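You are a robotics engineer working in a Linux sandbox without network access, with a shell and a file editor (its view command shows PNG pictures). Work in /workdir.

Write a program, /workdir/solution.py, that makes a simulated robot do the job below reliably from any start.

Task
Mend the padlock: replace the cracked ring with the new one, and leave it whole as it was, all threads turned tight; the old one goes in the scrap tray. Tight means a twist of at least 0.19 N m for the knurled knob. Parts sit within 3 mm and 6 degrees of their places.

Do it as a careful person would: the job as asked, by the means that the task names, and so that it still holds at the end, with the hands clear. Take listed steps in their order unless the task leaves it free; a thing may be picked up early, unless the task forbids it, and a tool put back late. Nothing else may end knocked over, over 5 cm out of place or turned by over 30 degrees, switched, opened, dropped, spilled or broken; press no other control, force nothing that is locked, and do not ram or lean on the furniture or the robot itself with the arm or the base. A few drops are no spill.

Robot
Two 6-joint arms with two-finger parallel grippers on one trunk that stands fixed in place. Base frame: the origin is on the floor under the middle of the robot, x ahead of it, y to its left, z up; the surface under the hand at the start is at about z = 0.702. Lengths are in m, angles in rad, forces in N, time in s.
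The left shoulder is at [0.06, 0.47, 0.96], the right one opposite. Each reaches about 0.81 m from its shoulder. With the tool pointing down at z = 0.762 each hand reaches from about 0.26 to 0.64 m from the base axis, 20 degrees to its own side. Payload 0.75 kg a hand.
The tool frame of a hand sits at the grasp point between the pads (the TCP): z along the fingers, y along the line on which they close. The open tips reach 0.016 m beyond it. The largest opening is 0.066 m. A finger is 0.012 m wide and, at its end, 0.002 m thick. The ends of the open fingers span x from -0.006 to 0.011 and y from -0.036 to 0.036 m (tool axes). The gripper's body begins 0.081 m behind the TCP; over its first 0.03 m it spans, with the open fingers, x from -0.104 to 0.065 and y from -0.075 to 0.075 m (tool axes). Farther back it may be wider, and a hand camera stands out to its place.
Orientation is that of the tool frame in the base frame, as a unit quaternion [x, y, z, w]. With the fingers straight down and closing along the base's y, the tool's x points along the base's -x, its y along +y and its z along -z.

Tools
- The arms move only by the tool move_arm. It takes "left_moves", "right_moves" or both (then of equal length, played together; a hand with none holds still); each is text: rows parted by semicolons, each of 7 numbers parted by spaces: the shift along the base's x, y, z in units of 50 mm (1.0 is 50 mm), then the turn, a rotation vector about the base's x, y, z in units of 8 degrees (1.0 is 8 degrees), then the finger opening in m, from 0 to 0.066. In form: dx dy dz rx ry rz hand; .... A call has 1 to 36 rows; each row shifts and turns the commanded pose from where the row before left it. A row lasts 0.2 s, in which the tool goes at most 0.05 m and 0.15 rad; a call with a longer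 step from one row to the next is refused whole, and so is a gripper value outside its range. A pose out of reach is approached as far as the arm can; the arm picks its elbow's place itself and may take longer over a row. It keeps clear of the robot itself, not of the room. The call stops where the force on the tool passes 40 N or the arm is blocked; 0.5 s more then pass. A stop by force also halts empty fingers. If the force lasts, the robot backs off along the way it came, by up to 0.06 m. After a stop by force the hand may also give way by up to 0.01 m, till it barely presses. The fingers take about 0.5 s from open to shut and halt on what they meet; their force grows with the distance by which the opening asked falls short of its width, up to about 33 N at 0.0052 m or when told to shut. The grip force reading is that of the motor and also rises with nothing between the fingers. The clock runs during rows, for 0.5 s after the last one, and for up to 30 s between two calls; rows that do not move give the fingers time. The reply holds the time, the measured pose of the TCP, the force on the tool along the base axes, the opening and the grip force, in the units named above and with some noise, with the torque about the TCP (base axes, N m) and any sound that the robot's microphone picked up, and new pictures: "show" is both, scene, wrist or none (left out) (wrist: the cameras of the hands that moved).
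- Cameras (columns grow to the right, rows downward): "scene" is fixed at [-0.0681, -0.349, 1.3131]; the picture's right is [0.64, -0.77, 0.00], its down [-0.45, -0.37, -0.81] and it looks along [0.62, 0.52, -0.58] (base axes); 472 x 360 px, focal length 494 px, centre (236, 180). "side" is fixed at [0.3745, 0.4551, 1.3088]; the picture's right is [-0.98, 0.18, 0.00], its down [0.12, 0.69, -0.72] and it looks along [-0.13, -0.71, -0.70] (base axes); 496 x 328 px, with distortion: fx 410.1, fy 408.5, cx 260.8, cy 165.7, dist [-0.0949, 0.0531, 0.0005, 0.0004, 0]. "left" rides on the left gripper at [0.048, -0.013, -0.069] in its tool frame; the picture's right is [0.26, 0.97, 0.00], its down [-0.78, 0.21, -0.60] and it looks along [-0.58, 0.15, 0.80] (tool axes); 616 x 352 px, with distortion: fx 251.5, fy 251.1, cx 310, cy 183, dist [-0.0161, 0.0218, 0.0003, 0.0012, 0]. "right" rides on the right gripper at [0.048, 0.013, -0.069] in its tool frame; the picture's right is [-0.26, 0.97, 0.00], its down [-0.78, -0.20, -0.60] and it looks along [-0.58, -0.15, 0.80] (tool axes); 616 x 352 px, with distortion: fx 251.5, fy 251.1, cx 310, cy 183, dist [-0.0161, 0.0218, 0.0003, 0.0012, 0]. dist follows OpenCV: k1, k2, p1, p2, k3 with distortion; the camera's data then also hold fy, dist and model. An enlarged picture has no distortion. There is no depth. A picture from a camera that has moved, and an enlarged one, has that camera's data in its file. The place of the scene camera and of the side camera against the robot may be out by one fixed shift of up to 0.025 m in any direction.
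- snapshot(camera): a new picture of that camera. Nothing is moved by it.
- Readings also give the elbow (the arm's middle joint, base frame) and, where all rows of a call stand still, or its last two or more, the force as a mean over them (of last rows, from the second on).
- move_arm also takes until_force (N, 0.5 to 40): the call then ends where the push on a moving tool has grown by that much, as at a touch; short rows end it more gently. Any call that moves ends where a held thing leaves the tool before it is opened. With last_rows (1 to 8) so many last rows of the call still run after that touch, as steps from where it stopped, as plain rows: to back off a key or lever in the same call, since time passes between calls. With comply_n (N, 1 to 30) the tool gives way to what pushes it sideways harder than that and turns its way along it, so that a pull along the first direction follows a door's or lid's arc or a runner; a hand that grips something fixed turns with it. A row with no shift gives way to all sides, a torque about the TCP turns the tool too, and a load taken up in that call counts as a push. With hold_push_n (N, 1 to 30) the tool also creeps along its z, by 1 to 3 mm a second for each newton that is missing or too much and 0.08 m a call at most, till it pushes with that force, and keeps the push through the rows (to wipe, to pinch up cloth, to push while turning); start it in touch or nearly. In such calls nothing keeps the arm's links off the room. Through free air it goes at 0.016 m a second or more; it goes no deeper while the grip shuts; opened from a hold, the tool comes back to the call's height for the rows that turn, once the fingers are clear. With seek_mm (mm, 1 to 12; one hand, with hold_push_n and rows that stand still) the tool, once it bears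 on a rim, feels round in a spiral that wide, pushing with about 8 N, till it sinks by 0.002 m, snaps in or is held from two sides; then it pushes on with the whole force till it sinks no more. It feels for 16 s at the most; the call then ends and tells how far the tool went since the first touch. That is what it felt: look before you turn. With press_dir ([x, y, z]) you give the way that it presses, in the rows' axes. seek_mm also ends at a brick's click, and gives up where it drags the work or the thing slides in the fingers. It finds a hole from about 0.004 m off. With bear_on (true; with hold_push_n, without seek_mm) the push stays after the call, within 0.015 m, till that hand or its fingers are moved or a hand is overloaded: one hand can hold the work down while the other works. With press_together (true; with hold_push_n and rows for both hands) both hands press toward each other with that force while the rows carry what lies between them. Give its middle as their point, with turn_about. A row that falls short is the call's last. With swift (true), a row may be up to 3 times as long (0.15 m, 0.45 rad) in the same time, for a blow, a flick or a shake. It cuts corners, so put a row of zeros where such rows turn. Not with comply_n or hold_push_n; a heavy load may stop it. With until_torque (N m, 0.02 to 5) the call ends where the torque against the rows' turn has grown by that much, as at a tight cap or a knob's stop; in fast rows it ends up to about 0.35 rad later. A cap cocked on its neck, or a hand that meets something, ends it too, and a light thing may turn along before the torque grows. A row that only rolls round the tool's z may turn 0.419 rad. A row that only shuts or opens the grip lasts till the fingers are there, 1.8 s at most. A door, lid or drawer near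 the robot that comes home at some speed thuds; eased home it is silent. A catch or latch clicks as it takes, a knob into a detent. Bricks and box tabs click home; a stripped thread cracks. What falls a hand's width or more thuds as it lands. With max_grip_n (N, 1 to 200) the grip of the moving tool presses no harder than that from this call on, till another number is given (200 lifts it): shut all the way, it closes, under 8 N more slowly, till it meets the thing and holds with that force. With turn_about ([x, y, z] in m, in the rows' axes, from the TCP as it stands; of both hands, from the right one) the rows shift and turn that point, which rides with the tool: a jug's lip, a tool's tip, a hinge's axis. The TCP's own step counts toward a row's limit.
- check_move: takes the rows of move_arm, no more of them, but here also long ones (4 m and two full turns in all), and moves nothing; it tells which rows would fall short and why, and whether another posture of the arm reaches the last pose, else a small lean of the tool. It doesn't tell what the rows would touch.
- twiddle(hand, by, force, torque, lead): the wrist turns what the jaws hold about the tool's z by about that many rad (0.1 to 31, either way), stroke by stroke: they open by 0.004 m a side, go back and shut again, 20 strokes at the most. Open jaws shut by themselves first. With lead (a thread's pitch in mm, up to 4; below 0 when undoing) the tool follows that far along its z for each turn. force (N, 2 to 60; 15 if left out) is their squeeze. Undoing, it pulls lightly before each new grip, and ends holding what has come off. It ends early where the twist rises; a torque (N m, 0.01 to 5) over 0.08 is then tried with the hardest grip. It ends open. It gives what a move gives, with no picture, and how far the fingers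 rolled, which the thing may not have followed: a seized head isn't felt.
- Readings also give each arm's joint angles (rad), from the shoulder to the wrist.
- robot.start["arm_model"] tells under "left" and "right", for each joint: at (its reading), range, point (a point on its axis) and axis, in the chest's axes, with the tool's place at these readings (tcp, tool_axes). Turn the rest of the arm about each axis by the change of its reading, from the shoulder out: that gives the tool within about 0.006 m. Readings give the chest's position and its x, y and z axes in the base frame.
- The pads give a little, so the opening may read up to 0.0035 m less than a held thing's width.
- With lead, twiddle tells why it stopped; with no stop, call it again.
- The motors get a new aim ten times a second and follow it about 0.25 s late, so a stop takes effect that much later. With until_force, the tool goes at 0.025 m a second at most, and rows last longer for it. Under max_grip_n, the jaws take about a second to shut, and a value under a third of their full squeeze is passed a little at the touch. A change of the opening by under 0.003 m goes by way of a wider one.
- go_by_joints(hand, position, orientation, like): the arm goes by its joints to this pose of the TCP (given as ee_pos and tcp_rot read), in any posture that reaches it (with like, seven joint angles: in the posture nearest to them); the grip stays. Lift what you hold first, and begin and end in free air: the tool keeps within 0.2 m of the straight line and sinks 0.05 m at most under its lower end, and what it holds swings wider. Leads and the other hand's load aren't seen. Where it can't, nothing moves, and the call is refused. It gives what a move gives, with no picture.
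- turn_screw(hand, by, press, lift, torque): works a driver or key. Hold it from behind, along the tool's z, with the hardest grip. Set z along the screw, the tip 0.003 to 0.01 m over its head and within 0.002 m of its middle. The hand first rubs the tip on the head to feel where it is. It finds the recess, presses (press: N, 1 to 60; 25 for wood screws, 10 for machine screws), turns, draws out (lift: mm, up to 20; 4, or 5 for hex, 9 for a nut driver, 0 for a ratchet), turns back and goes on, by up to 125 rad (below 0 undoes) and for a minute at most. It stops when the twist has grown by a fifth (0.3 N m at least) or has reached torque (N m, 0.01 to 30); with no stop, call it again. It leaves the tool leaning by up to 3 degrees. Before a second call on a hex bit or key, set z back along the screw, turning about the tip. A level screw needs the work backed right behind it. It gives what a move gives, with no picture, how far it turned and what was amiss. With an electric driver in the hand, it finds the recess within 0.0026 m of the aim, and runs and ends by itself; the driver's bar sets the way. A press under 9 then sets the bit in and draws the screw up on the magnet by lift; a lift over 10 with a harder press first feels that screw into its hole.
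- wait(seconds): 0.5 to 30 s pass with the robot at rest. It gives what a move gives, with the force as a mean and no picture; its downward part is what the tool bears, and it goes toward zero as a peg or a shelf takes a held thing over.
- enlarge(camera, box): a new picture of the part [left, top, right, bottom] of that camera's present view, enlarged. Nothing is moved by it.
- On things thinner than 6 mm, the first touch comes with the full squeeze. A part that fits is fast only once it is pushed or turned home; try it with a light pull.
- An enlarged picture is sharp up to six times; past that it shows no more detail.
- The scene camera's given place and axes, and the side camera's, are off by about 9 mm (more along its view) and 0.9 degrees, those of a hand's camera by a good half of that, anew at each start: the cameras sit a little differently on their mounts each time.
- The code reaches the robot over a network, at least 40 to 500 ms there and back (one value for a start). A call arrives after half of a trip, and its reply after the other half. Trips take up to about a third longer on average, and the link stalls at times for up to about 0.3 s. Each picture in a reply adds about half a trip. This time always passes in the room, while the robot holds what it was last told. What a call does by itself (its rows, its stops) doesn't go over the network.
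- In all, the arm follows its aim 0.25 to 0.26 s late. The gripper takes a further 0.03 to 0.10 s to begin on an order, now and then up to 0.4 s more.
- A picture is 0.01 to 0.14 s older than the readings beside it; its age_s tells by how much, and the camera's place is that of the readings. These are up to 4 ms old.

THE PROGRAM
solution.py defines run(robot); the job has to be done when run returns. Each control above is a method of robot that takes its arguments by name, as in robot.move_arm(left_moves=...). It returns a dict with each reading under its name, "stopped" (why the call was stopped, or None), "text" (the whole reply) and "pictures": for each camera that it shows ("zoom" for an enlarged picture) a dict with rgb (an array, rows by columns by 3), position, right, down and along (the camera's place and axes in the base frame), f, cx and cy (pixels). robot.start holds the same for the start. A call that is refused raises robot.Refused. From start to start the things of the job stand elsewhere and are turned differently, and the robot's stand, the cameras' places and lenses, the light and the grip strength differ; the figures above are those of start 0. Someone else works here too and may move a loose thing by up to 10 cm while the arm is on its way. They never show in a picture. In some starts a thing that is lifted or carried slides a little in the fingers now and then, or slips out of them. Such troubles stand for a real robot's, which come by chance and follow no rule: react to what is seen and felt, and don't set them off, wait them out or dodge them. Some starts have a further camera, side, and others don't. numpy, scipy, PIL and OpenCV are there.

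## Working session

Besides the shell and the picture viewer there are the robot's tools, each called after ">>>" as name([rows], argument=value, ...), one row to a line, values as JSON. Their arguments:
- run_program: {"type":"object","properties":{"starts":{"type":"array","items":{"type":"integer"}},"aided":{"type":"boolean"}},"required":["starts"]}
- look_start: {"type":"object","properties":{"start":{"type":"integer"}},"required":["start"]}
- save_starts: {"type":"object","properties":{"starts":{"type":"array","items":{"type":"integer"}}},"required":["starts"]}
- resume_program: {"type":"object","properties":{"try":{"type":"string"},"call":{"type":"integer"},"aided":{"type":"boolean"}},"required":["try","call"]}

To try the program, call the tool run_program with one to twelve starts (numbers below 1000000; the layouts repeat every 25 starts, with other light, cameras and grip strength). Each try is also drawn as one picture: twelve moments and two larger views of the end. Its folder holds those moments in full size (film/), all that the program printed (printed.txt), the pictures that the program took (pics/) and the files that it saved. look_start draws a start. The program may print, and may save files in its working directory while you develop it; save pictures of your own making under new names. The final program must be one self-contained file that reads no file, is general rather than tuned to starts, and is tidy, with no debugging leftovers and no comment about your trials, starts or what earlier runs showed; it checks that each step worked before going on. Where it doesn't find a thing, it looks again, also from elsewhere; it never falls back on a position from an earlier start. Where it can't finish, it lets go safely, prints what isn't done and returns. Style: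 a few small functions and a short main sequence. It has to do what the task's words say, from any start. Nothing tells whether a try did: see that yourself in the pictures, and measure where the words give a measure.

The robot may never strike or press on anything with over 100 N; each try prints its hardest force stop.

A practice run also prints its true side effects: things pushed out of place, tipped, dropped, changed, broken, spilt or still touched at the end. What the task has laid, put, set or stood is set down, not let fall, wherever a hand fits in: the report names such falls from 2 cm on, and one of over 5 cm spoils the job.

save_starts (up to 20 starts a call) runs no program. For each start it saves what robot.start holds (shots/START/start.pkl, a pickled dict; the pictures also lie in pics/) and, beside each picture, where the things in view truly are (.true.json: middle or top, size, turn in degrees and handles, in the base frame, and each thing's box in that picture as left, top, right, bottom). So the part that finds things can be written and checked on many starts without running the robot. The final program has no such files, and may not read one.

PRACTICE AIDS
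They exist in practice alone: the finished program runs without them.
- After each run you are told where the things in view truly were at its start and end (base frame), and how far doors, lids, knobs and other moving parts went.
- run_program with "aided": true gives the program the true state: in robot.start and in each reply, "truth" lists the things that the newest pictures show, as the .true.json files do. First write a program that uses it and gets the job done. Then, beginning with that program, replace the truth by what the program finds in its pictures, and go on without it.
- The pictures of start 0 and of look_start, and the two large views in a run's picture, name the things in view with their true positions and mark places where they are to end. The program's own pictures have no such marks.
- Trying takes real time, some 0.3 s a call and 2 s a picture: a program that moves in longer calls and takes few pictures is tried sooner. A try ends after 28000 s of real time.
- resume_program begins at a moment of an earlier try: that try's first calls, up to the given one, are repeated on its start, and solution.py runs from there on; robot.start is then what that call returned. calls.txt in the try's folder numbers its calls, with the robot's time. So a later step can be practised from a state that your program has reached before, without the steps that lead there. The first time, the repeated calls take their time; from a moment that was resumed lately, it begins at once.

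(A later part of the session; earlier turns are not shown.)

```bash
cd /workdir && ls && cat dev/p4_bench.py
```

```text
__pycache__
a1.py
a2.py
a3.py
a4.py
a5.py
a6.py
a7.py
a8.py
b1.py
b10.py
b11.py
b2.py
b3.py
b4.py
b5.py
b6.py
b7.py
b8.py
b9.py
dev
l.sh
mk.sh
mont.py
pics
runs
shots
solution.py
start0
summ.py
summ2.py
tile.py
v
# ---------------------------------------------------------------- the bench: what lies where

HOVER = 0.038
ABOUT = np.arange(-180, 180, 15) * DEG
FLAT = spread(.005, .005, .0004, .005, .005, .1)
ROLLING = [spun(yaw) @ pitched(tilt * DEG) for tilt, step in ((0, 24), (22, 3), (60, 2), (90, 1), (120, 2), (158, 3), (180, 24))
           for yaw in ABOUT[::step]]
LYING = [spun(yaw) for yaw in ABOUT]
LEANING = [T @ pose(turn=turn) for T in LYING[::2] for turn in ([0, .5, 0], [0, -.5, 0], [0, 1.1, 0], [0, -1.1, 0], [.7, 0, 0], [-.7, 0, 0])]
AGAIN = spread(.002, .002, .002, .04, .04, .04)
ASKEW = spread(.005, .005, .005, .2, .2, .2)
GRIPPED = spread(.003, .001, .003, .02, .1, .03)


class Thing:
    """A loose thing. Its seat is its pose on the padlock; held is its pose in the tool frame while it is gripped."""

    def __init__(self, name, shape, seat=(0, 0, 0), pinch=(0, 0, 0), turns=np.arange(0, 360, 6) * DEG):
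        self.name, self.shape, self.held, self.lost, self.read = name, shape, None, False, False
        self.seat = self.pose = pose(np.array(seat) * MM)
        self.leeway, self.least_credit = 1.5 * MM + shape.size[2] / 13, 0.3 if shape is KNOB else 0.42
        self.attitudes = {TRAY: LYING, PLATE: LYING + LEANING}.get(shape, ROLLING)
        self.grasp = DOWN @ pose(np.array(pinch) * -MM)
        self.grasps = np.array([spun(turn) @ pitched(pitch) @ self.grasp @ pose([0, 0, -4 * MM * abs(np.sin(2 * pitch))])
                                for turn in turns for pitch in np.arange(-180, 180, 5) * DEG])


@functools.lru_cache(8)
def hand_points(opening):
    """Points all over the fingers, the gripper's body, the box on its back, the wrist and the camera, in the tool frame."""
    points = [carry(at, np.linspace(shape.points[:, None], shape.points, 7).reshape(-1, 3)) for shape, at in fingers(opening)]
    blocks = (np.mgrid[-52:66:13, -75:76:15, -111:-80:30], np.mgrid[-106:-60:14, -30:31:15, -141:-80:60],
              np.mgrid[-40:41:80, -40:41:80, -240:-139:50], np.mgrid[36:73:12, -36:37:12, -55:-54])
    return np.unique(np.vstack(points + [grid.reshape(3, -1).T * MM for grid in blocks]).round(4), axis=0)


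class Bench:
    """What is known of the things on the table, kept up to date by looking from the working arm."""

    def __init__(self, robot):
        self.robot, self.arms, self.frame = robot, [Arm(robot, name) for name in ('left', 'right')], np.eye(4)
        self.arm, self.seeks, self.blocked, self.troubled = None, 0, [], False
        self.knob, self.plate, self.old, self.new, self.tray = self.things = [
            Thing('knob', KNOB, (0, 0, 80), (0.8, 0, 9)), Thing('end plate', PLATE, (19, 0, 65), (3.5, 0, 14), (0, np.pi)),
            Thing('cracked ring', RING, (0, 0, 54), (3.5, 0, 13.5)), Thing('new ring', RING, (0, 0, 54), (3.5, 0, 13)),
            Thing('scrap tray', TRAY)]

    @property
    def load(self):
        return [thing for thing in self.things if thing.held is not None]

    @property
    def free_arms(self):
        return [self.arm] if self.load else self.arms

    def hand_and_load(self, opening):
        """Points all over the hand and what it holds, in the tool frame."""
        loads = [carry(t.held, t.shape.points * [k, k, 1.5]) for t in self.load for k in (.2, .6, 1)]
        return np.vstack([hand_points(opening)] + loads)

    def bodies(self, *without):
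        """Shape, pose and margin of everything on the table but the given things."""
        for thing in self.load:
            thing.pose = self.arm.tool @ thing.held
        loose = [(shape, t.pose, MM * (4 if shape in TRAY_WALLS else 1)) for t in self.things if not t.lost and t not in without
                 for shape in (TRAY_WALLS + [TRAY_FLOOR] if t is self.tray else [t.shape])]
        return loose + [(shape, self.frame, 0.5 * MM) for shape in FRAME if FRAME not in without]

    def clearance(self, tool, points, *without):
        """Room between points on the tool and all but the given things; more is asked for far from the fingertips."""
        placed = carry(tool, points)
        low = placed[:, 2] < max(0.115, placed[:, 2].min() + MM)
        room = distance(placed[low], self.bodies(*without) + GROUND) - 7 * MM * ramp(points[low, 2], .01, -.04)
        return min(room.min(), distance(placed, [(SHELF, np.eye(4)), (TRUNK, inv(self.arms[0].board))]).min())

    def fits(self, arm, tool, thing, gape, room):
        """Whether the hand has that room at a pose, opened by gape more than the thing, and the arm can take it there."""
        return self.clearance(tool, hand_points(thing.shape.size[1] + gape), thing) > room and arm.inverse(tool) is not None

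    def sunk(self, thing, T):
        """The pose T, let down from a little higher onto what is under it."""
        T, bodies, sole = raised(T, 0.02), self.bodies(thing) + GROUND, thing.shape.points @ T[:3, :3].T * [0.8, 0.8, 1]
        for _ in range(20):
            T = raised(T, -max(distance(T[:3, 3] + sole, bodies).min(), 0))
        return T

    def rest(self, thing, T):
        """The pose T, laid flat or on its side, whichever is nearer, on what is under it."""
        axis, tilt = np.cross([0, 0, 1], T[:3, 2]), lean(T)
        return self.sunk(thing, moved(T, np.r_[0, 0, 0, axis / (norm(axis) + 1e-9) * (round(tilt / QUARTER) * QUARTER - tilt)]))

    def solid(self, thing, T):
        """From 1 where a thing at pose T just touches other things to 0 where it floats or reaches into them."""
        room = distance(carry(T, np.vstack([thing.shape.points, thing.shape.core])), self.bodies(thing) + GROUND).min()
        return ramp(room, -6 * MM, -3.5 * MM) * ramp(room, 9 * MM, 5 * MM)

    def travel(self, T):
        """Go to T by the joints, rising as far as the things on the way need."""
        arm, goal = self.arm, self.arm.reach(T)
        arm.renew_aim()
        points = self.hand_and_load(max(arm.opening, arm.grip))
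        way, up, lifts = np.linspace(arm.q, goal, 25), np.array([0, -.012, 0, 0, .012, 0]), np.zeros(25)
        for k, q in enumerate(way):
            while lifts[k] < 40 and self.clearance(arm.tool_at(q + lifts[k] * up), points, *self.load) < 8 * MM:
                lifts[k] += 1
        lifts = np.max([np.r_[lifts[1:], 0], lifts, np.r_[0, lifts[:-1]]], axis=0)
        lifts = np.minimum(np.maximum.accumulate(lifts), np.maximum.accumulate(lifts[::-1])[::-1])
        way = np.vstack([arm.q, way + lifts[:, None] * up, goal])
        steps = np.array([gap(arm.tool_at(a), arm.tool_at(b)) for a, b in zip(way, way[1:])])
        rows = np.r_[0, np.cumsum(np.maximum(norm(steps[:, :3], axis=1) / .022, norm(steps[:, 3:], axis=1) / .11) + 1e-6)]
        at = np.r_[np.arange(rows[-1] - .75, 0, -1)[::-1], max(rows[-1] - .25, 0), rows[-1]]
        arm.follow(np.transpose([np.interp(at, rows, joint) for joint in way.T]))

    def viewpoint(self, arm, point, away, azimuth):
        """Cost and tool pose of the arm's best view down onto a point from one side, the fingers at least that far away."""
        tools = np.array([pose(point, [0, 0, yaw]) @ pitched(tilt) @ DOWN @ pose([side * far - .02, 0, -far]) for yaw in ABOUT
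                          for tilt in np.arange(-40, 41, 8) * DEG for far in (away, away + .04, away + .08) for side in (0, .4)])
        rays = (tools @ arm.mount)[:, :3, 3] - point
        off = norm(rays / norm(rays, axis=1)[:, None] - (spun(azimuth) @ pitched(28 * DEG))[:3, 2], axis=1)
        cost = np.where(rays[:, 2] > 0.6 * norm(rays, axis=1), 0.5 * arm.effort(tools) + 2 * off + 4 * norm(rays, axis=1), np.inf)
        for k in np.argsort(cost)[:np.isfinite(cost).sum()]:
            sight = distance(np.linspace(point, point + rays[k], 30)[8:], self.bodies(*self.things)).min()
            if sight > 0.015 < self.clearance(tools[k], self.hand_and_load(OPEN), *self.load) and arm.inverse(tools[k]) is not None:
                return cost[k] + (arm is not self.arm), tools[k]
        return np.inf, None

    def face(self, point, away, azimuth):
        """Turn a hand's camera on a point from one side; gives whether that could be done."""
        options = [(*self.viewpoint(arm, point, away, azimuth), arm) for arm in self.free_arms]
        _, tool, arm = min(options, key=lambda option: option[0])
        if tool is not None:
            self.employ(arm)
            arm.grip = 0 if self.load else OPEN
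            self.travel(tool)
        return tool is not None

    def look(self):
        """A whole picture from the hand, with the arm's errors and the pose of the padlock's frame corrected by it."""
        pic = self.arm.picture()
        if self.arm.sight_board(pic, self.bodies()) or self.arm.regain_board(pic, self.bodies()):
            self.arm.posed(pic, self.bodies(FRAME))
            step, _, share = fit(pic, [(s, np.eye(4)) for s in FRAME], self.frame, spread(.001, .001, *[1e-5] * 3, .02), 4)
            if share > 0.6:
                self.frame = self.frame @ pose(step[:3], step[3:])
            NOTE('frame', T=self.frame, share=share)  #dev
        return pic

    def close_up(self, thing, at, fill):
        """A picture in which a thing at a place fills about that much of the height, as far as enlarging helps."""
        pic = self.look()
        zoom = min(fill * norm(pic.pose[:3, 3] - at) * pic.size[1] / pic.f / (0.085 if thing is self.knob else thing.shape.size[0]), 2.5)
        return self.arm.posed(self.arm.picture(at, zoom) if zoom > 1.25 else pic, self.bodies(thing))

    def note(self, thing, T, pics):
        """Take a thing to be at pose T, where the pictures have shown it."""
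        lettered = read_letters(pics, T, thing.read and not thing.lost) if thing is self.new else None
        thing.pose, thing.read, thing.lost = T if lettered is None else lettered, lettered is not None, False

    def inspect(self, thing, doubt=FLAT):
        """Correct the pose of a thing; the farther it seems from where it should be, the clearer it has to show."""
        self.bodies()
        pic = self.close_up(thing, thing.pose[:3, 3], 0.6)
        doubt, axes = (doubt, np.eye(4)) if thing.held is None else (GRIPPED, self.arm.tool)
        fits = [refine(pic, thing.shape, T, doubt, 10, axes) for T in (thing.pose, slide(pic, thing.shape, thing.pose, 7 * MM))]
        scores = [credit(pic, thing.shape, T, 0)[0] - 0.2 * ramp(norm(gap(thing.pose, T)[:3]), 4 * MM, 0.01) for T in fits]
        NOTE('inspect', thing=thing.name, step=gap(thing.pose, fits[np.argmax(scores)]), share=max(scores), T=fits[np.argmax(scores)])  #dev
        if max(scores) < thing.least_credit:
            thing.lost = True
            raise Trouble('the %s is not where it should be' % thing.name)
        self.note(thing, fits[np.argmax(scores)], [pic])
        if thing.held is not None:
            thing.held = inv(self.arm.tool) @ thing.pose
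            NOTE('held', step=gap(inv(thing.grasp), thing.held))  #dev

    def identify(self, thing, pics, at):
        """Credit and pose of the thing near a place, in whatever attitude, as all the pictures together show it best."""
        shape, fits = thing.shape, []
        starts = [self.sunk(thing, pose(at) @ turn) for turn in thing.attitudes] + [self.frame @ thing.seat]
        for pic in pics:
            others = [other for other in pics if other is not pic]
            seeds = [refine(pic, shape, slide(pic, shape, T, 0.028), ASKEW) for T in starts]
            for T in sorted(seeds, key=lambda seed: -credit(pic, shape, seed)[0])[:5]:
                ray = gap(T, pic.pose)[:3] * np.linspace(-0.12, 0.12, 41)[:, None]
                depths = sum(credit(other, shape, T, blur=MM, shifts=ray) for other in others) - norm(ray, axis=1)
                T, score = pose(ray[depths.argmax()]) @ T, 0
                for view in *others, pic:
                    T = refine(view, shape, T, AGAIN, 5)
                    score += credit(view, shape, T)[0] / len(pics)
                fits.append((score * self.solid(thing, T), T))
        score, T = max(fits, key=lambda found: found[0])
        flat = self.rest(thing, T)
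        return score, flat if norm(gap(T, flat) / ([3 * MM] * 3 + [6 * DEG] * 3)) < 1 else T

    def seek(self, thing, at):
        """Look at a place from three sides; gives whether the thing is there."""
        pics = []
        for azimuth in np.arange(3) * 120 * DEG + self.seeks:
            if self.face(at, 0.03 + thing.shape.size[0], azimuth):
                pics.append(self.close_up(thing, at, 0.35))
        self.seeks += 1
        if len(pics) < 2:
            return False
        SEEK(self, thing, pics, at)  #dev
        score, T = self.identify(thing, pics, at)
        NOTE('inspect', thing=thing.name, share=score, T=T)  #dev
        if score > thing.least_credit + 0.1:
            self.note(thing, T, pics)
        return not thing.lost

    def likely(self, thing, pics):
        """The few likeliest poses of a thing on the table."""
        turns = ABOUT / 2 if thing in (self.plate, self.tray) else [0]
        return itertools.islice(match(pics, thing.shape, [0, 0, 4 * MM], (.25, .35), turns), 4)

    def guesses(self, thing):
        """Where to look for a lost thing: under its last place, then where views from high up suggest, then on the padlock."""
        if thing.pose is not None:
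            yield thing.pose
        for arm in self.free_arms:
            self.employ(arm)
            pics, arm.grip = [], 0 if self.load else OPEN
            for tool, earlier in zip(self.lookout(arm), arm.views):
                self.travel(tool)
                pics.append(arm.posed(self.look(), self.bodies()))
                pics[-1].earlier = arm.posed(earlier, arm.viewed)
            SEEK(self, thing, pics, None)  #dev
            yield from self.likely(thing, pics)
            yield raised(self.plate.seat, 0.01)

    def find(self, thing):
        """Search for a thing if it is lost."""
        if thing.lost and thing.held is None:
            if not any(self.seek(thing, self.sunk(thing, guess)[:3, 3]) for guess in self.guesses(thing)):
                raise Trouble('the %s is not to be found' % thing.name)

    def lookout(self, arm):
        """Tool poses high over the board from which an arm's camera sees all round it."""
        side = np.sign(arm.shoulder[1])
        back = arm.shoulder * [1, 1, 0] * max(1 - 0.6 / norm(arm.shoulder[:2]), 0)
        return [hand(back + [x, y * side, z], yaw * DEG * side)
                for x, y, z, yaw in ((-.1, .01, .2, -15), (-.03, .02, .15, 70), (-.03, .06, .15, -100))]

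    def retire(self):
        """Take both hands well clear of the table."""
        if self.arm:
            self.travel(self.lookout(self.arm)[0])
        for arm in self.arms:
            arm.jump(arm.reach(inv(arm.board) @ hand([.33, .42 * np.sign(arm.pivots[0][1]), 1.03])))
        self.arm = None

    def employ(self, arm):
        """Bring this arm over the board, with the other out of the way."""
        if arm is not self.arm:
            self.retire()
            arm.jump(arm.reach(self.lookout(arm)[0]))
            self.arm = arm
        if not arm.views:
            self.calibrate(arm)

    def calibrate(self, arm):
        """Learn an arm's errors from views of its fingers and of the board; the views are kept to show later changes."""
        views, doubt = [], None
        for tool in self.lookout(arm):
            self.travel(tool)
            views.append(arm.picture())
            if doubt is None:
                arm.sight_fingers(views[0])
                doubt = arm.doubt
                arm.sight_board(views[0], [], 25, 25 * MM)
        for reach in (16, 8):
            self.sketch(views)
            arm.doubt = doubt
            seen = [arm.sight_board(pic, self.bodies(), reach) for pic in views]
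        NOTE('calibrated', seen=seen)  #dev
        if not any(seen):
            raise Trouble('the %s hand does not see the board' % arm.name)
        arm.views, arm.viewed = views, self.bodies()

    def sketch(self, pics):
        """Note the likeliest places of tray and new ring, unless an arm has looked the board over already."""
        for thing in () if any(arm.views for arm in self.arms) else (self.tray, self.new):
            thing.pose = next(self.likely(thing, [self.arm.posed(pic, self.bodies(thing)) for pic in pics]), None)
            thing.lost = thing.pose is None

    def survey(self):
        """Find the board from all cameras, then the tray and the new ring from the nearer hand."""
        if self.arm:
            self.retire()
        pics = [Picture(self.robot.snapshot(camera=name)['pictures'][name])
                for name in ('scene', 'side') if name in self.robot.start['pictures']]
        for arm in self.arms:
            arm.assume(np.eye(4))
            pics.append(arm.picture())
        board = next(match(pics, BOARD, [.45, 0, .712], (.35, .35), np.arange(-90, 90, 6) * DEG), None)
        if board is None:
            self.retire()
            raise Trouble('the board is not to be seen')
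        for arm in self.arms:
            arm.assume(board)
        self.arms.sort(key=lambda arm: norm(arm.shoulder))
        self.employ(self.arms[0])
        for thing in self.tray, self.new:
            thing.lost = True
            self.find(thing)
        return True
```

```bash
cd /workdir && cat dev/p5_job.py
```

```text
# ---------------------------------------------------------------- handling

GAPE = 14 * MM          # how much wider than a thing the fingers come down round it
RELEASE = 6 * MM        # and how much wider they open to let it go
ROOM = 1.5 * MM         # what the fingers keep from other things
PLATE_WEIGHT = 1.7      # N


def easiest(bench, arm, thing, tools, cost, gape, room):
    """The first pose of the cheapest row of tool poses at all of which the arm's hand fits, or None."""
    cost = cost + arm.effort(tools).sum(axis=1) + 0.02 * norm(tools[:, 0] - arm.tool, axis=(1, 2))
    for row in tools[np.argsort(cost)[:min(np.isfinite(cost).sum(), 800)]]:
        if all(bench.fits(arm, tool, thing, gape, room) for tool in row):
            return row[0]
    return None


def choose_grasp(bench, thing, goal):
    """Employ an arm that can take a thing and give its tool pose; if there is one, a grasp that also suits the goal."""
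    ways = ([thing.pose, goal], [thing.pose])[goal is None:]
    for room, places, arm, gape in itertools.product((ROOM, 0, -ROOM), ways, bench.arms, (GAPE, RELEASE)):
        tool = easiest(bench, arm, thing, np.array(places) @ thing.grasps[:, None], -1.5 * lean(thing.grasps), gape, room)
        if tool is not None:
            bench.employ(arm)
            arm.grip = thing.shape.size[1] + gape
            return tool
    thing.lost = True
    raise Trouble('the %s cannot be reached' % thing.name)


def approach(bench, thing, choose):
    """Hover over the tool pose that choose gives, if any, and look at the thing, till that pose stays as it is."""
    tool = choose()
    for looks in range(4):
        if tool is None or looks and norm(gap(bench.arm.tool, raised(tool, HOVER)) * [1, 1, .2, .03, .03, .03]) < 0.012:
            return tool
        before = thing.pose
        bench.travel(raised(tool, HOVER))
        bench.inspect(thing)
        change = gap(before, thing.pose)
        tool = thing.pose @ inv(before) @ tool if looks and norm(change * [1, 1, 1, .03, .03, .03]) < 3 * MM else choose()
    raise Trouble('the %s is not seen clearly' % thing.name)


def close_on(arm, thing, tool):
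    """Come down round a thing and shut the fingers; they have to stay at its height and as far apart as it is wide."""
    arm.settle(raised(tool, thing.shape.size[2] + 3 * MM), 2 * MM, 5 * MM)
    arm.settle(tool, level=thing.leeway - MM)
    arm.set_grip(0)
    NOTE('closed', miss=gap(arm.tool, tool), opening=arm.opening)  #dev
    if not holds(arm, thing) or abs(gap(arm.tool, tool)[2]) > thing.leeway:
        raise Trouble('the fingers did not meet the %s squarely' % thing.name)


def holds(arm, thing):
    return abs(arm.opening - thing.shape.size[1]) < 4.5 * MM


def take_hold(bench, thing):
    thing.held = inv(bench.arm.tool) @ thing.pose
    thing.held[1, 3], bench.arm.burden = 0, PLATE_WEIGHT * (thing is bench.plate)


def on_padlock(bench, thing):
    frame = bench.bodies(*bench.things)
    return distance(carry(thing.pose, thing.shape.points), frame).min() < 0.01


def comes_off(bench, thing):
    """Pull lightly on a thing gripped on the padlock till it rises; if the padlock's weight hangs on it, let it back."""
    arm, start = bench.arm, bench.arm.tool
    if not on_padlock(bench, thing):
        return True
    for height in range(5 if thing is bench.knob else 13, 18, 4):
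        arm.glide(raised(start, height * MM), free=False)
        NOTE('pull', step=gap(start, arm.tool), pull=arm.pull)  #dev
        if arm.pull > 4.8 + arm.burden / 2:
            break
        if gap(start, arm.tool)[2] > 4 * MM:
            return True
    arm.settle(start)
    return False


def lift(bench, thing):
    bench.arm.glide(raised(bench.arm.tool, HOVER - 8 * MM * on_padlock(bench, thing)), 0.03)
    NOTE('lifted', pull=bench.arm.pull)  #dev
    bench.inspect(thing)


def pick(bench, thing, goal=None):
    """Take a thing and lift it clear, unless it is in the hand already."""
    if thing.held is None:
        tool = approach(bench, thing, lambda: choose_grasp(bench, thing, goal))
        NOTE('pick', T=thing.pose, tool=tool)  #dev
        close_on(bench.arm, thing, tool)
        take_hold(bench, thing)
        if not comes_off(bench, thing):
            thing.held = None
            raise Trouble('the %s sticks' % thing.name)
        lift(bench, thing)


def let_go(bench, thing):
    """Open the fingers, draw back, and see where the thing has come to lie."""
    arm = bench.arm
    thing.pose, thing.held = bench.rest(thing, arm.tool @ thing.held), None
    arm.set_grip(arm.opening + (GAPE if bench.fits(arm, raised(arm.tool, 4 * MM), thing, GAPE, 0) else RELEASE))
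    arm.glide(raised(arm.tool, HOVER))
    if not thing.lost:
        bench.inspect(thing)


def stances(thing):
    """Poses in which the hand can stand the held thing on the origin so that it is plain how it comes to lie."""
    poses = np.array([spun(yaw) @ pitched(tilt) @ DOWN @ thing.held for yaw in ABOUT for tilt in np.arange(-45, 50, 5) * DEG])
    poses[:, :3, 3] = np.outer((poses[:, 2, :3] @ thing.shape.points.T).min(axis=1), [0, 0, -1])
    return poses[(abs(poses[:, 2, 2]) > 0.88) | (abs(poses[:, 2, 2]) < 0.06)]


def choose_place(bench, thing, places, cost, gape, room):
    """Tool pose that brings the held thing, as upright as may be, to the best of the given poses; or None."""
    tools = places @ inv(thing.held)
    return easiest(bench, bench.arm, thing, tools.reshape(-1, 1, 4, 4), (cost + 5 * lean(places)).ravel(), gape, room)


def set_down(bench, thing, tool):
    NOTE('set down', T=tool @ thing.held, tool=tool)  #dev
    bench.arm.settle(raised(tool, 22 * MM), 2 * MM, 4 * MM)
    bench.arm.glide(raised(tool, 8 * MM))
    if bench.arm.lower(raised(tool, -MM)) > 7 * MM:
        bench.blocked.append((thing.shape, tool @ thing.held))
        raise Trouble('something is under the %s' % thing.name)
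    let_go(bench, thing)


def lay_by(bench, thing, bound_for=(0, 0, 0)):
    """Set the held thing down on a free part of the board, within reach of the arm nearest to where it is bound.

    A place where it could not be turned upright is not used again."""
    cell, grid = 5 * MM, square(0.2, 5 * MM)
    taken = bench.bodies(thing) + bench.blocked + GROUND[:1] + [(TRAY, bench.tray.pose)] * (not bench.tray.lost)
    room = np.minimum(distance(grid + [0, 0, cell], taken), (BOARD.size / 2 - abs(grid))[..., :2].min(axis=-1) + cell)
    room -= thing.shape.size[1] / 2
    spots = grid[::2, ::2][room[::2, ::2] > 6 * MM]
    places = np.array([pose(spot) for spot in spots])[:, None] @ stances(thing)
    ends = [places[..., :2, 3] + places[..., :2, 0] * side * np.diff(thing.shape.size[:2]) / 2 for side in (1, -1)]
    room = np.min([room[tuple(np.moveaxis(np.rint(end / cell).astype(int) + len(grid) // 2, -1, 0))] for end in ends], axis=0)
    shoulder = min((arm.shoulder for arm in bench.arms), key=lambda point: norm(point - bound_for))
    remote = norm(spots, axis=1) + ramp(norm((spots - shoulder)[:, :2], axis=1), 0.55, 0.7)
    facing = places[..., :2, 2] @ shoulder[:2]
    cost = np.where(room > 6 * MM, (0.5 + lean(places)) * ramp(room, 0.025, 0) + remote[:, None] - facing, np.inf)
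    for margin, gape in itertools.product((ROOM, 0, -ROOM), (GAPE + RELEASE, RELEASE)):
        tool = choose_place(bench, thing, places, cost, gape, margin)
        if tool is not None:
            if lean(tool @ thing.held) > 1:
                bench.blocked.append((thing.shape, tool @ thing.held))
            bench.travel(raised(tool, HOVER))
            return set_down(bench, thing, tool)
    bench.blocked.clear()
    raise Trouble('there is no room to set the %s down' % thing.name)


def held_squarely(knob):
    """Whether the knob's axis is about that of the wrist; if so, the two are taken to be parallel from here on."""
    squarely = lean(knob.held) > 175 * DEG and abs(knob.held[0, 3] - MM) < 2.5 * MM
    if squarely:
        knob.held = pose(knob.held[:3, 3]) @ DOWN
    return squarely


def slip_on(bench, thing, seat, within=3 * MM):
    """Lower the held thing over the spindle to its seat, feeling round where it bears on something."""
    arm, clear = bench.arm, STUD_TOP + thing.shape.size[2] / 2 - seat[2, 3] + 4.5 * MM
    bench.travel(raised(seat, clear + 12 * MM) @ inv(thing.held))
    bench.inspect(thing)
    if thing is bench.knob and not held_squarely(thing):
        raise Trouble('the knob has turned in the fingers')
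    tool = bench.frame @ seat @ inv(thing.held)
    arm.settle(raised(tool, clear), 0.7 * MM)
    for radius in (0, 3, 4, 5, 6, 6):
        if radius:
            arm.stir(tool, radius * MM)
        if arm.lower(tool) < within:
            return
    bench.look(); scene(bench)  #dev
    thing.lost = True
    raise Trouble('the %s does not go over the spindle' % thing.name)


def recover(bench):
    """After a trouble: see whether the hand still holds its load and can take it along, and draw back."""
    arm = bench.arm
    for thing in bench.load:
        if not (holds(arm, thing) and comes_off(bench, thing)):
            thing.pose, thing.held, thing.lost = arm.tool @ thing.held, None, True
    if not bench.load:
        arm.set_grip(min(arm.opening + RELEASE, OPEN))
    for _ in range(2 * (arm.tool[2, 3] < 0.13)):
        arm.nudge(np.r_[0, 0, 0.022, 0, 0, 0], free=False)
    arm.renew_aim()


# ---------------------------------------------------------------- the thread

STROKE = 5.2                        # rad that the wrist rolls at a go
RISE = 1.25 * MM * STROKE / (2 * np.pi)
THREAD = 8 * MM                     # how far the knob runs on the spindle
TIGHT = 0.19 + 0.1                  # N m, with what the wrist's friction adds to the reading
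STIFF = 0.11                        # and what a knob that runs freely stays under
UPRIGHT = spread(*[.002] * 3, *[1e-4] * 3)


def on_spindle(knob):
    return knob.held is None and norm(gap(knob.pose, raised(knob.seat, THREAD / 2))[:3]) < THREAD and lean(knob.pose) < 0.2


def on_knob(bench, at, roll):
    """Tool pose that grips the upright knob at a place, the wrist rolled that far."""
    outward = at - bench.arm.shoulder
    return pose(at, [0, 0, np.arctan2(outward[1], outward[0]) + roll]) @ bench.knob.grasp


def grip_knob(bench, roll):
    """Grip the knob on the spindle with the wrist rolled that far."""
    bench.employ(bench.arms[0])
    arm, knob = bench.arm, bench.knob
    arm.grip, knob.pose = KNOB.size[1] + GAPE, pose(knob.pose[:3, 3])
    above = raised(on_knob(bench, knob.pose[:3, 3], roll), 0.03)
    if norm(gap(arm.tool, above)[:3]) < 0.012 and lean(arm.tool) > 175 * DEG:
        arm.roll((arm.inverse(above) - arm.q) @ arm.leftward)
    else:
        bench.travel(above)
    bench.inspect(knob, UPRIGHT)
    close_on(arm, knob, on_knob(bench, knob.pose[:3, 3], roll))
    if arm.opening < KNOB.size[1] - 2.5 * MM:
        raise Trouble('the fingertips are not on the rim of the knob')


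def leave_knob(arm):
    above = raised(arm.tool, 0.03)
    arm.roll(0)
    arm.set_grip(KNOB.size[1] + GAPE)
    arm.glide(above)
    arm.renew_aim()


def wandered(arm, start):
    """Whether the fingers have slid sideways, as they do on a knob that doesn't turn with them."""
    return norm(gap(start, arm.tool)[:2]) > 4 * MM


def unscrew(bench, knob):
    for strokes in range(14):
        grip_knob(bench, -STROKE / 2)
        arm, start = bench.arm, bench.arm.tool
        arm.roll(0.4, pace=0.1)
        NOTE('loosen', twist=arm.twist, step=gap(start, arm.tool))  #dev
        if -arm.twist < STIFF and not wandered(arm, start):
            arm.roll(STROKE - 0.4)
            knob.pose = raised(knob.pose, RISE)
            take_hold(bench, knob)
            if (gap(knob.seat, knob.pose)[2] > THREAD + 0.4 * MM or strokes > 9) and comes_off(bench, knob):
                return lift(bench, knob)
            knob.held = None
        leave_knob(arm)
    raise Trouble('the knob does not come off')


def start_thread(bench, knob):
    pick(bench, knob)
    if knob.lost or not held_squarely(knob):
        return lay_by(bench, knob)
    slip_on(bench, knob, on_knob(bench, knob.seat[:3, 3] + [0, 0, THREAD], STROKE / 2) @ inv(knob.grasp), 1.5 * MM)
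    bench.arm.roll(-STROKE, pressing=True)
    knob.pose = bench.arm.tool @ knob.held
    NOTE('started', T=knob.pose)  #dev
    if norm(gap(bench.frame @ knob.seat, knob.pose)[:3]) < THREAD + 0.5 * MM or not comes_off(bench, knob):
        knob.held = None
        leave_knob(bench.arm)


def tighten(arm):
    """Turn the gripped knob on in steps, small ones once it resists; gives whether four readings showed it tight."""
    start, twists, turned = arm.tool, [0] * 4, 0
    while turned < STROKE and sorted(twists)[-4] < TIGHT and not wandered(arm, start):
        step = 0.02 if max(twists[-5:]) > STIFF else 0.18
        arm.send([arm.aim - step * arm.leftward] * 2)
        twists.append(arm.twist)
        turned += step
    NOTE('twists', twists=np.round(twists[4:], 2).tolist(), step=gap(start, arm.tool))  #dev
    return sorted(twists)[-4] >= TIGHT


def wind_on(bench, knob):
    """Turn the knob on, stroke by stroke, till it is tight."""
    for _ in range(14):
        grip_knob(bench, STROKE / 2)
        far = knob.pose[2, 3] - knob.seat[2, 3] > 2.6 * RISE
        bench.arm.roll(-STROKE * far, until_torque=STIFF)
        tight = not far and tighten(bench.arm)
        leave_knob(bench.arm)
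        if tight:
            return
    raise Trouble('the knob does not get tight')


# ---------------------------------------------------------------- the steps; each is repeated till it sees its work done

def set_aside(bench, thing):
    bench.find(thing)
    if thing.held is None and not on_padlock(bench, thing):
        return True
    if thing is bench.knob and on_spindle(thing):
        unscrew(bench, thing)
    pick(bench, thing)
    lay_by(bench, thing)


def scrap(bench, ring):
    def in_tray():
        return choose_place(bench, ring, pose(carry(tray.pose, [0, 0, -6 * MM])) @ stances(ring), 0, RELEASE, ROOM)

    tray = bench.tray
    bench.find(tray)
    bench.find(ring)
    if ring.held is None and distance(ring.pose[:3, 3], [(TRAY, tray.pose)]) < 0:
        return True
    pick(bench, ring, None if on_padlock(bench, ring) else pose(gap(ring.pose, tray.pose)[:3]) @ ring.pose)
    tool = approach(bench, tray, in_tray)
    if tool is None:
        return lay_by(bench, ring, tray.pose[:3, 3])
    set_down(bench, ring, tool)


def fit_on(bench, thing):
    bench.find(thing)
    miss = gap(thing.pose, bench.frame @ thing.seat)
    NOTE('seated', miss=miss)  #dev
    if thing.held is None and norm(miss[:3]) < 2.5 * MM and norm(miss[3:]) < 3 * DEG:
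        return True
    pick(bench, thing, raised(thing.seat, 2 * MM))
    tool = thing.seat @ inv(thing.held)
    if thing.lost or lean(tool) < 122 * DEG or not bench.fits(bench.arm, raised(tool, 4 * MM), thing, RELEASE, -ROOM):
        return lay_by(bench, thing)
    slip_on(bench, thing, thing.seat)
    let_go(bench, thing)
    for azimuth in (180, 100, 260):
        if thing is bench.new and not thing.read and bench.face(thing.pose[:3, 3], 0.05, azimuth * DEG):
            bench.inspect(thing)


def screw_on(bench, knob):
    bench.find(knob)
    if not on_spindle(knob):
        return start_thread(bench, knob)
    wind_on(bench, knob)
    bench.inspect(knob, UPRIGHT)
    return gap(knob.seat, knob.pose)[2] < 2.5 * MM


def look_over(bench, ring):
    for thing in bench.tray, ring:
        if not (thing.lost or bench.load) and bench.face(thing.pose[:3, 3], 0.1, 0):
            bench.inspect(thing)
    return scrap(bench, ring)


def scene(b,p=(0,0,.07),cam='scene',z=6):  #dev
    pic=Picture(b.robot.start['pictures'][cam]);u=pic.project(carry(b.arm.board,p));W,H=pic.size  #dev
    b.robot.enlarge(camera=cam,box=[int(u[0]-W/2/z),int(u[1]-H/2/z),int(u[0]+W/2/z),int(u[1]+H/2/z)])  #dev


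def withdraw(bench):
    for thing in bench.load:
        lay_by(bench, thing)
    bench.retire()
    return True


def persist(bench, step, *things):
    """Repeat a step till it finds its work done; gives whether it did. Troubles and searches wear the patience too."""
    patience = 50 + bench.seeks
    while patience > bench.seeks:
        NOTE('STEP', step=step.__name__, thing=' '.join(t.name for t in things)); SAVE(bench, step, things)  #dev
        try:
            if bench.troubled and bench.arm:
                recover(bench)
            bench.troubled = False
            if step(bench, *things):
                return True
            patience -= 2
        except (Trouble, bench.robot.Refused) as trouble:
            print('Trouble: %s' % trouble)
            NOTE('TROUBLE', why=str(trouble))  #dev
            bench.troubled, patience = True, patience - 3
    return False


def run(robot):
    bench = Bench(robot)
    RESTORE(bench)  #dev
    job = [('find the parts', Bench.survey),
           ('take off the knob', set_aside, bench.knob),
           ('take off the end plate', set_aside, bench.plate),
           ('scrap the cracked ring', scrap, bench.old),
           ('fit the new ring', fit_on, bench.new),
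           ('put the end plate back', fit_on, bench.plate),
           ('screw the knob tight', screw_on, bench.knob),
           ('see that the cracked ring is still in the tray', look_over, bench.old)]
    while SKIP(job[0][1], job[0][2:]): job.pop(0)  #dev
    while job and persist(bench, *job[0][1:]):
        job.pop(0)
    persist(bench, withdraw)
    print('Not done: ' + ', '.join(words for words, *_ in job) if job else 'The padlock is mended.')
```

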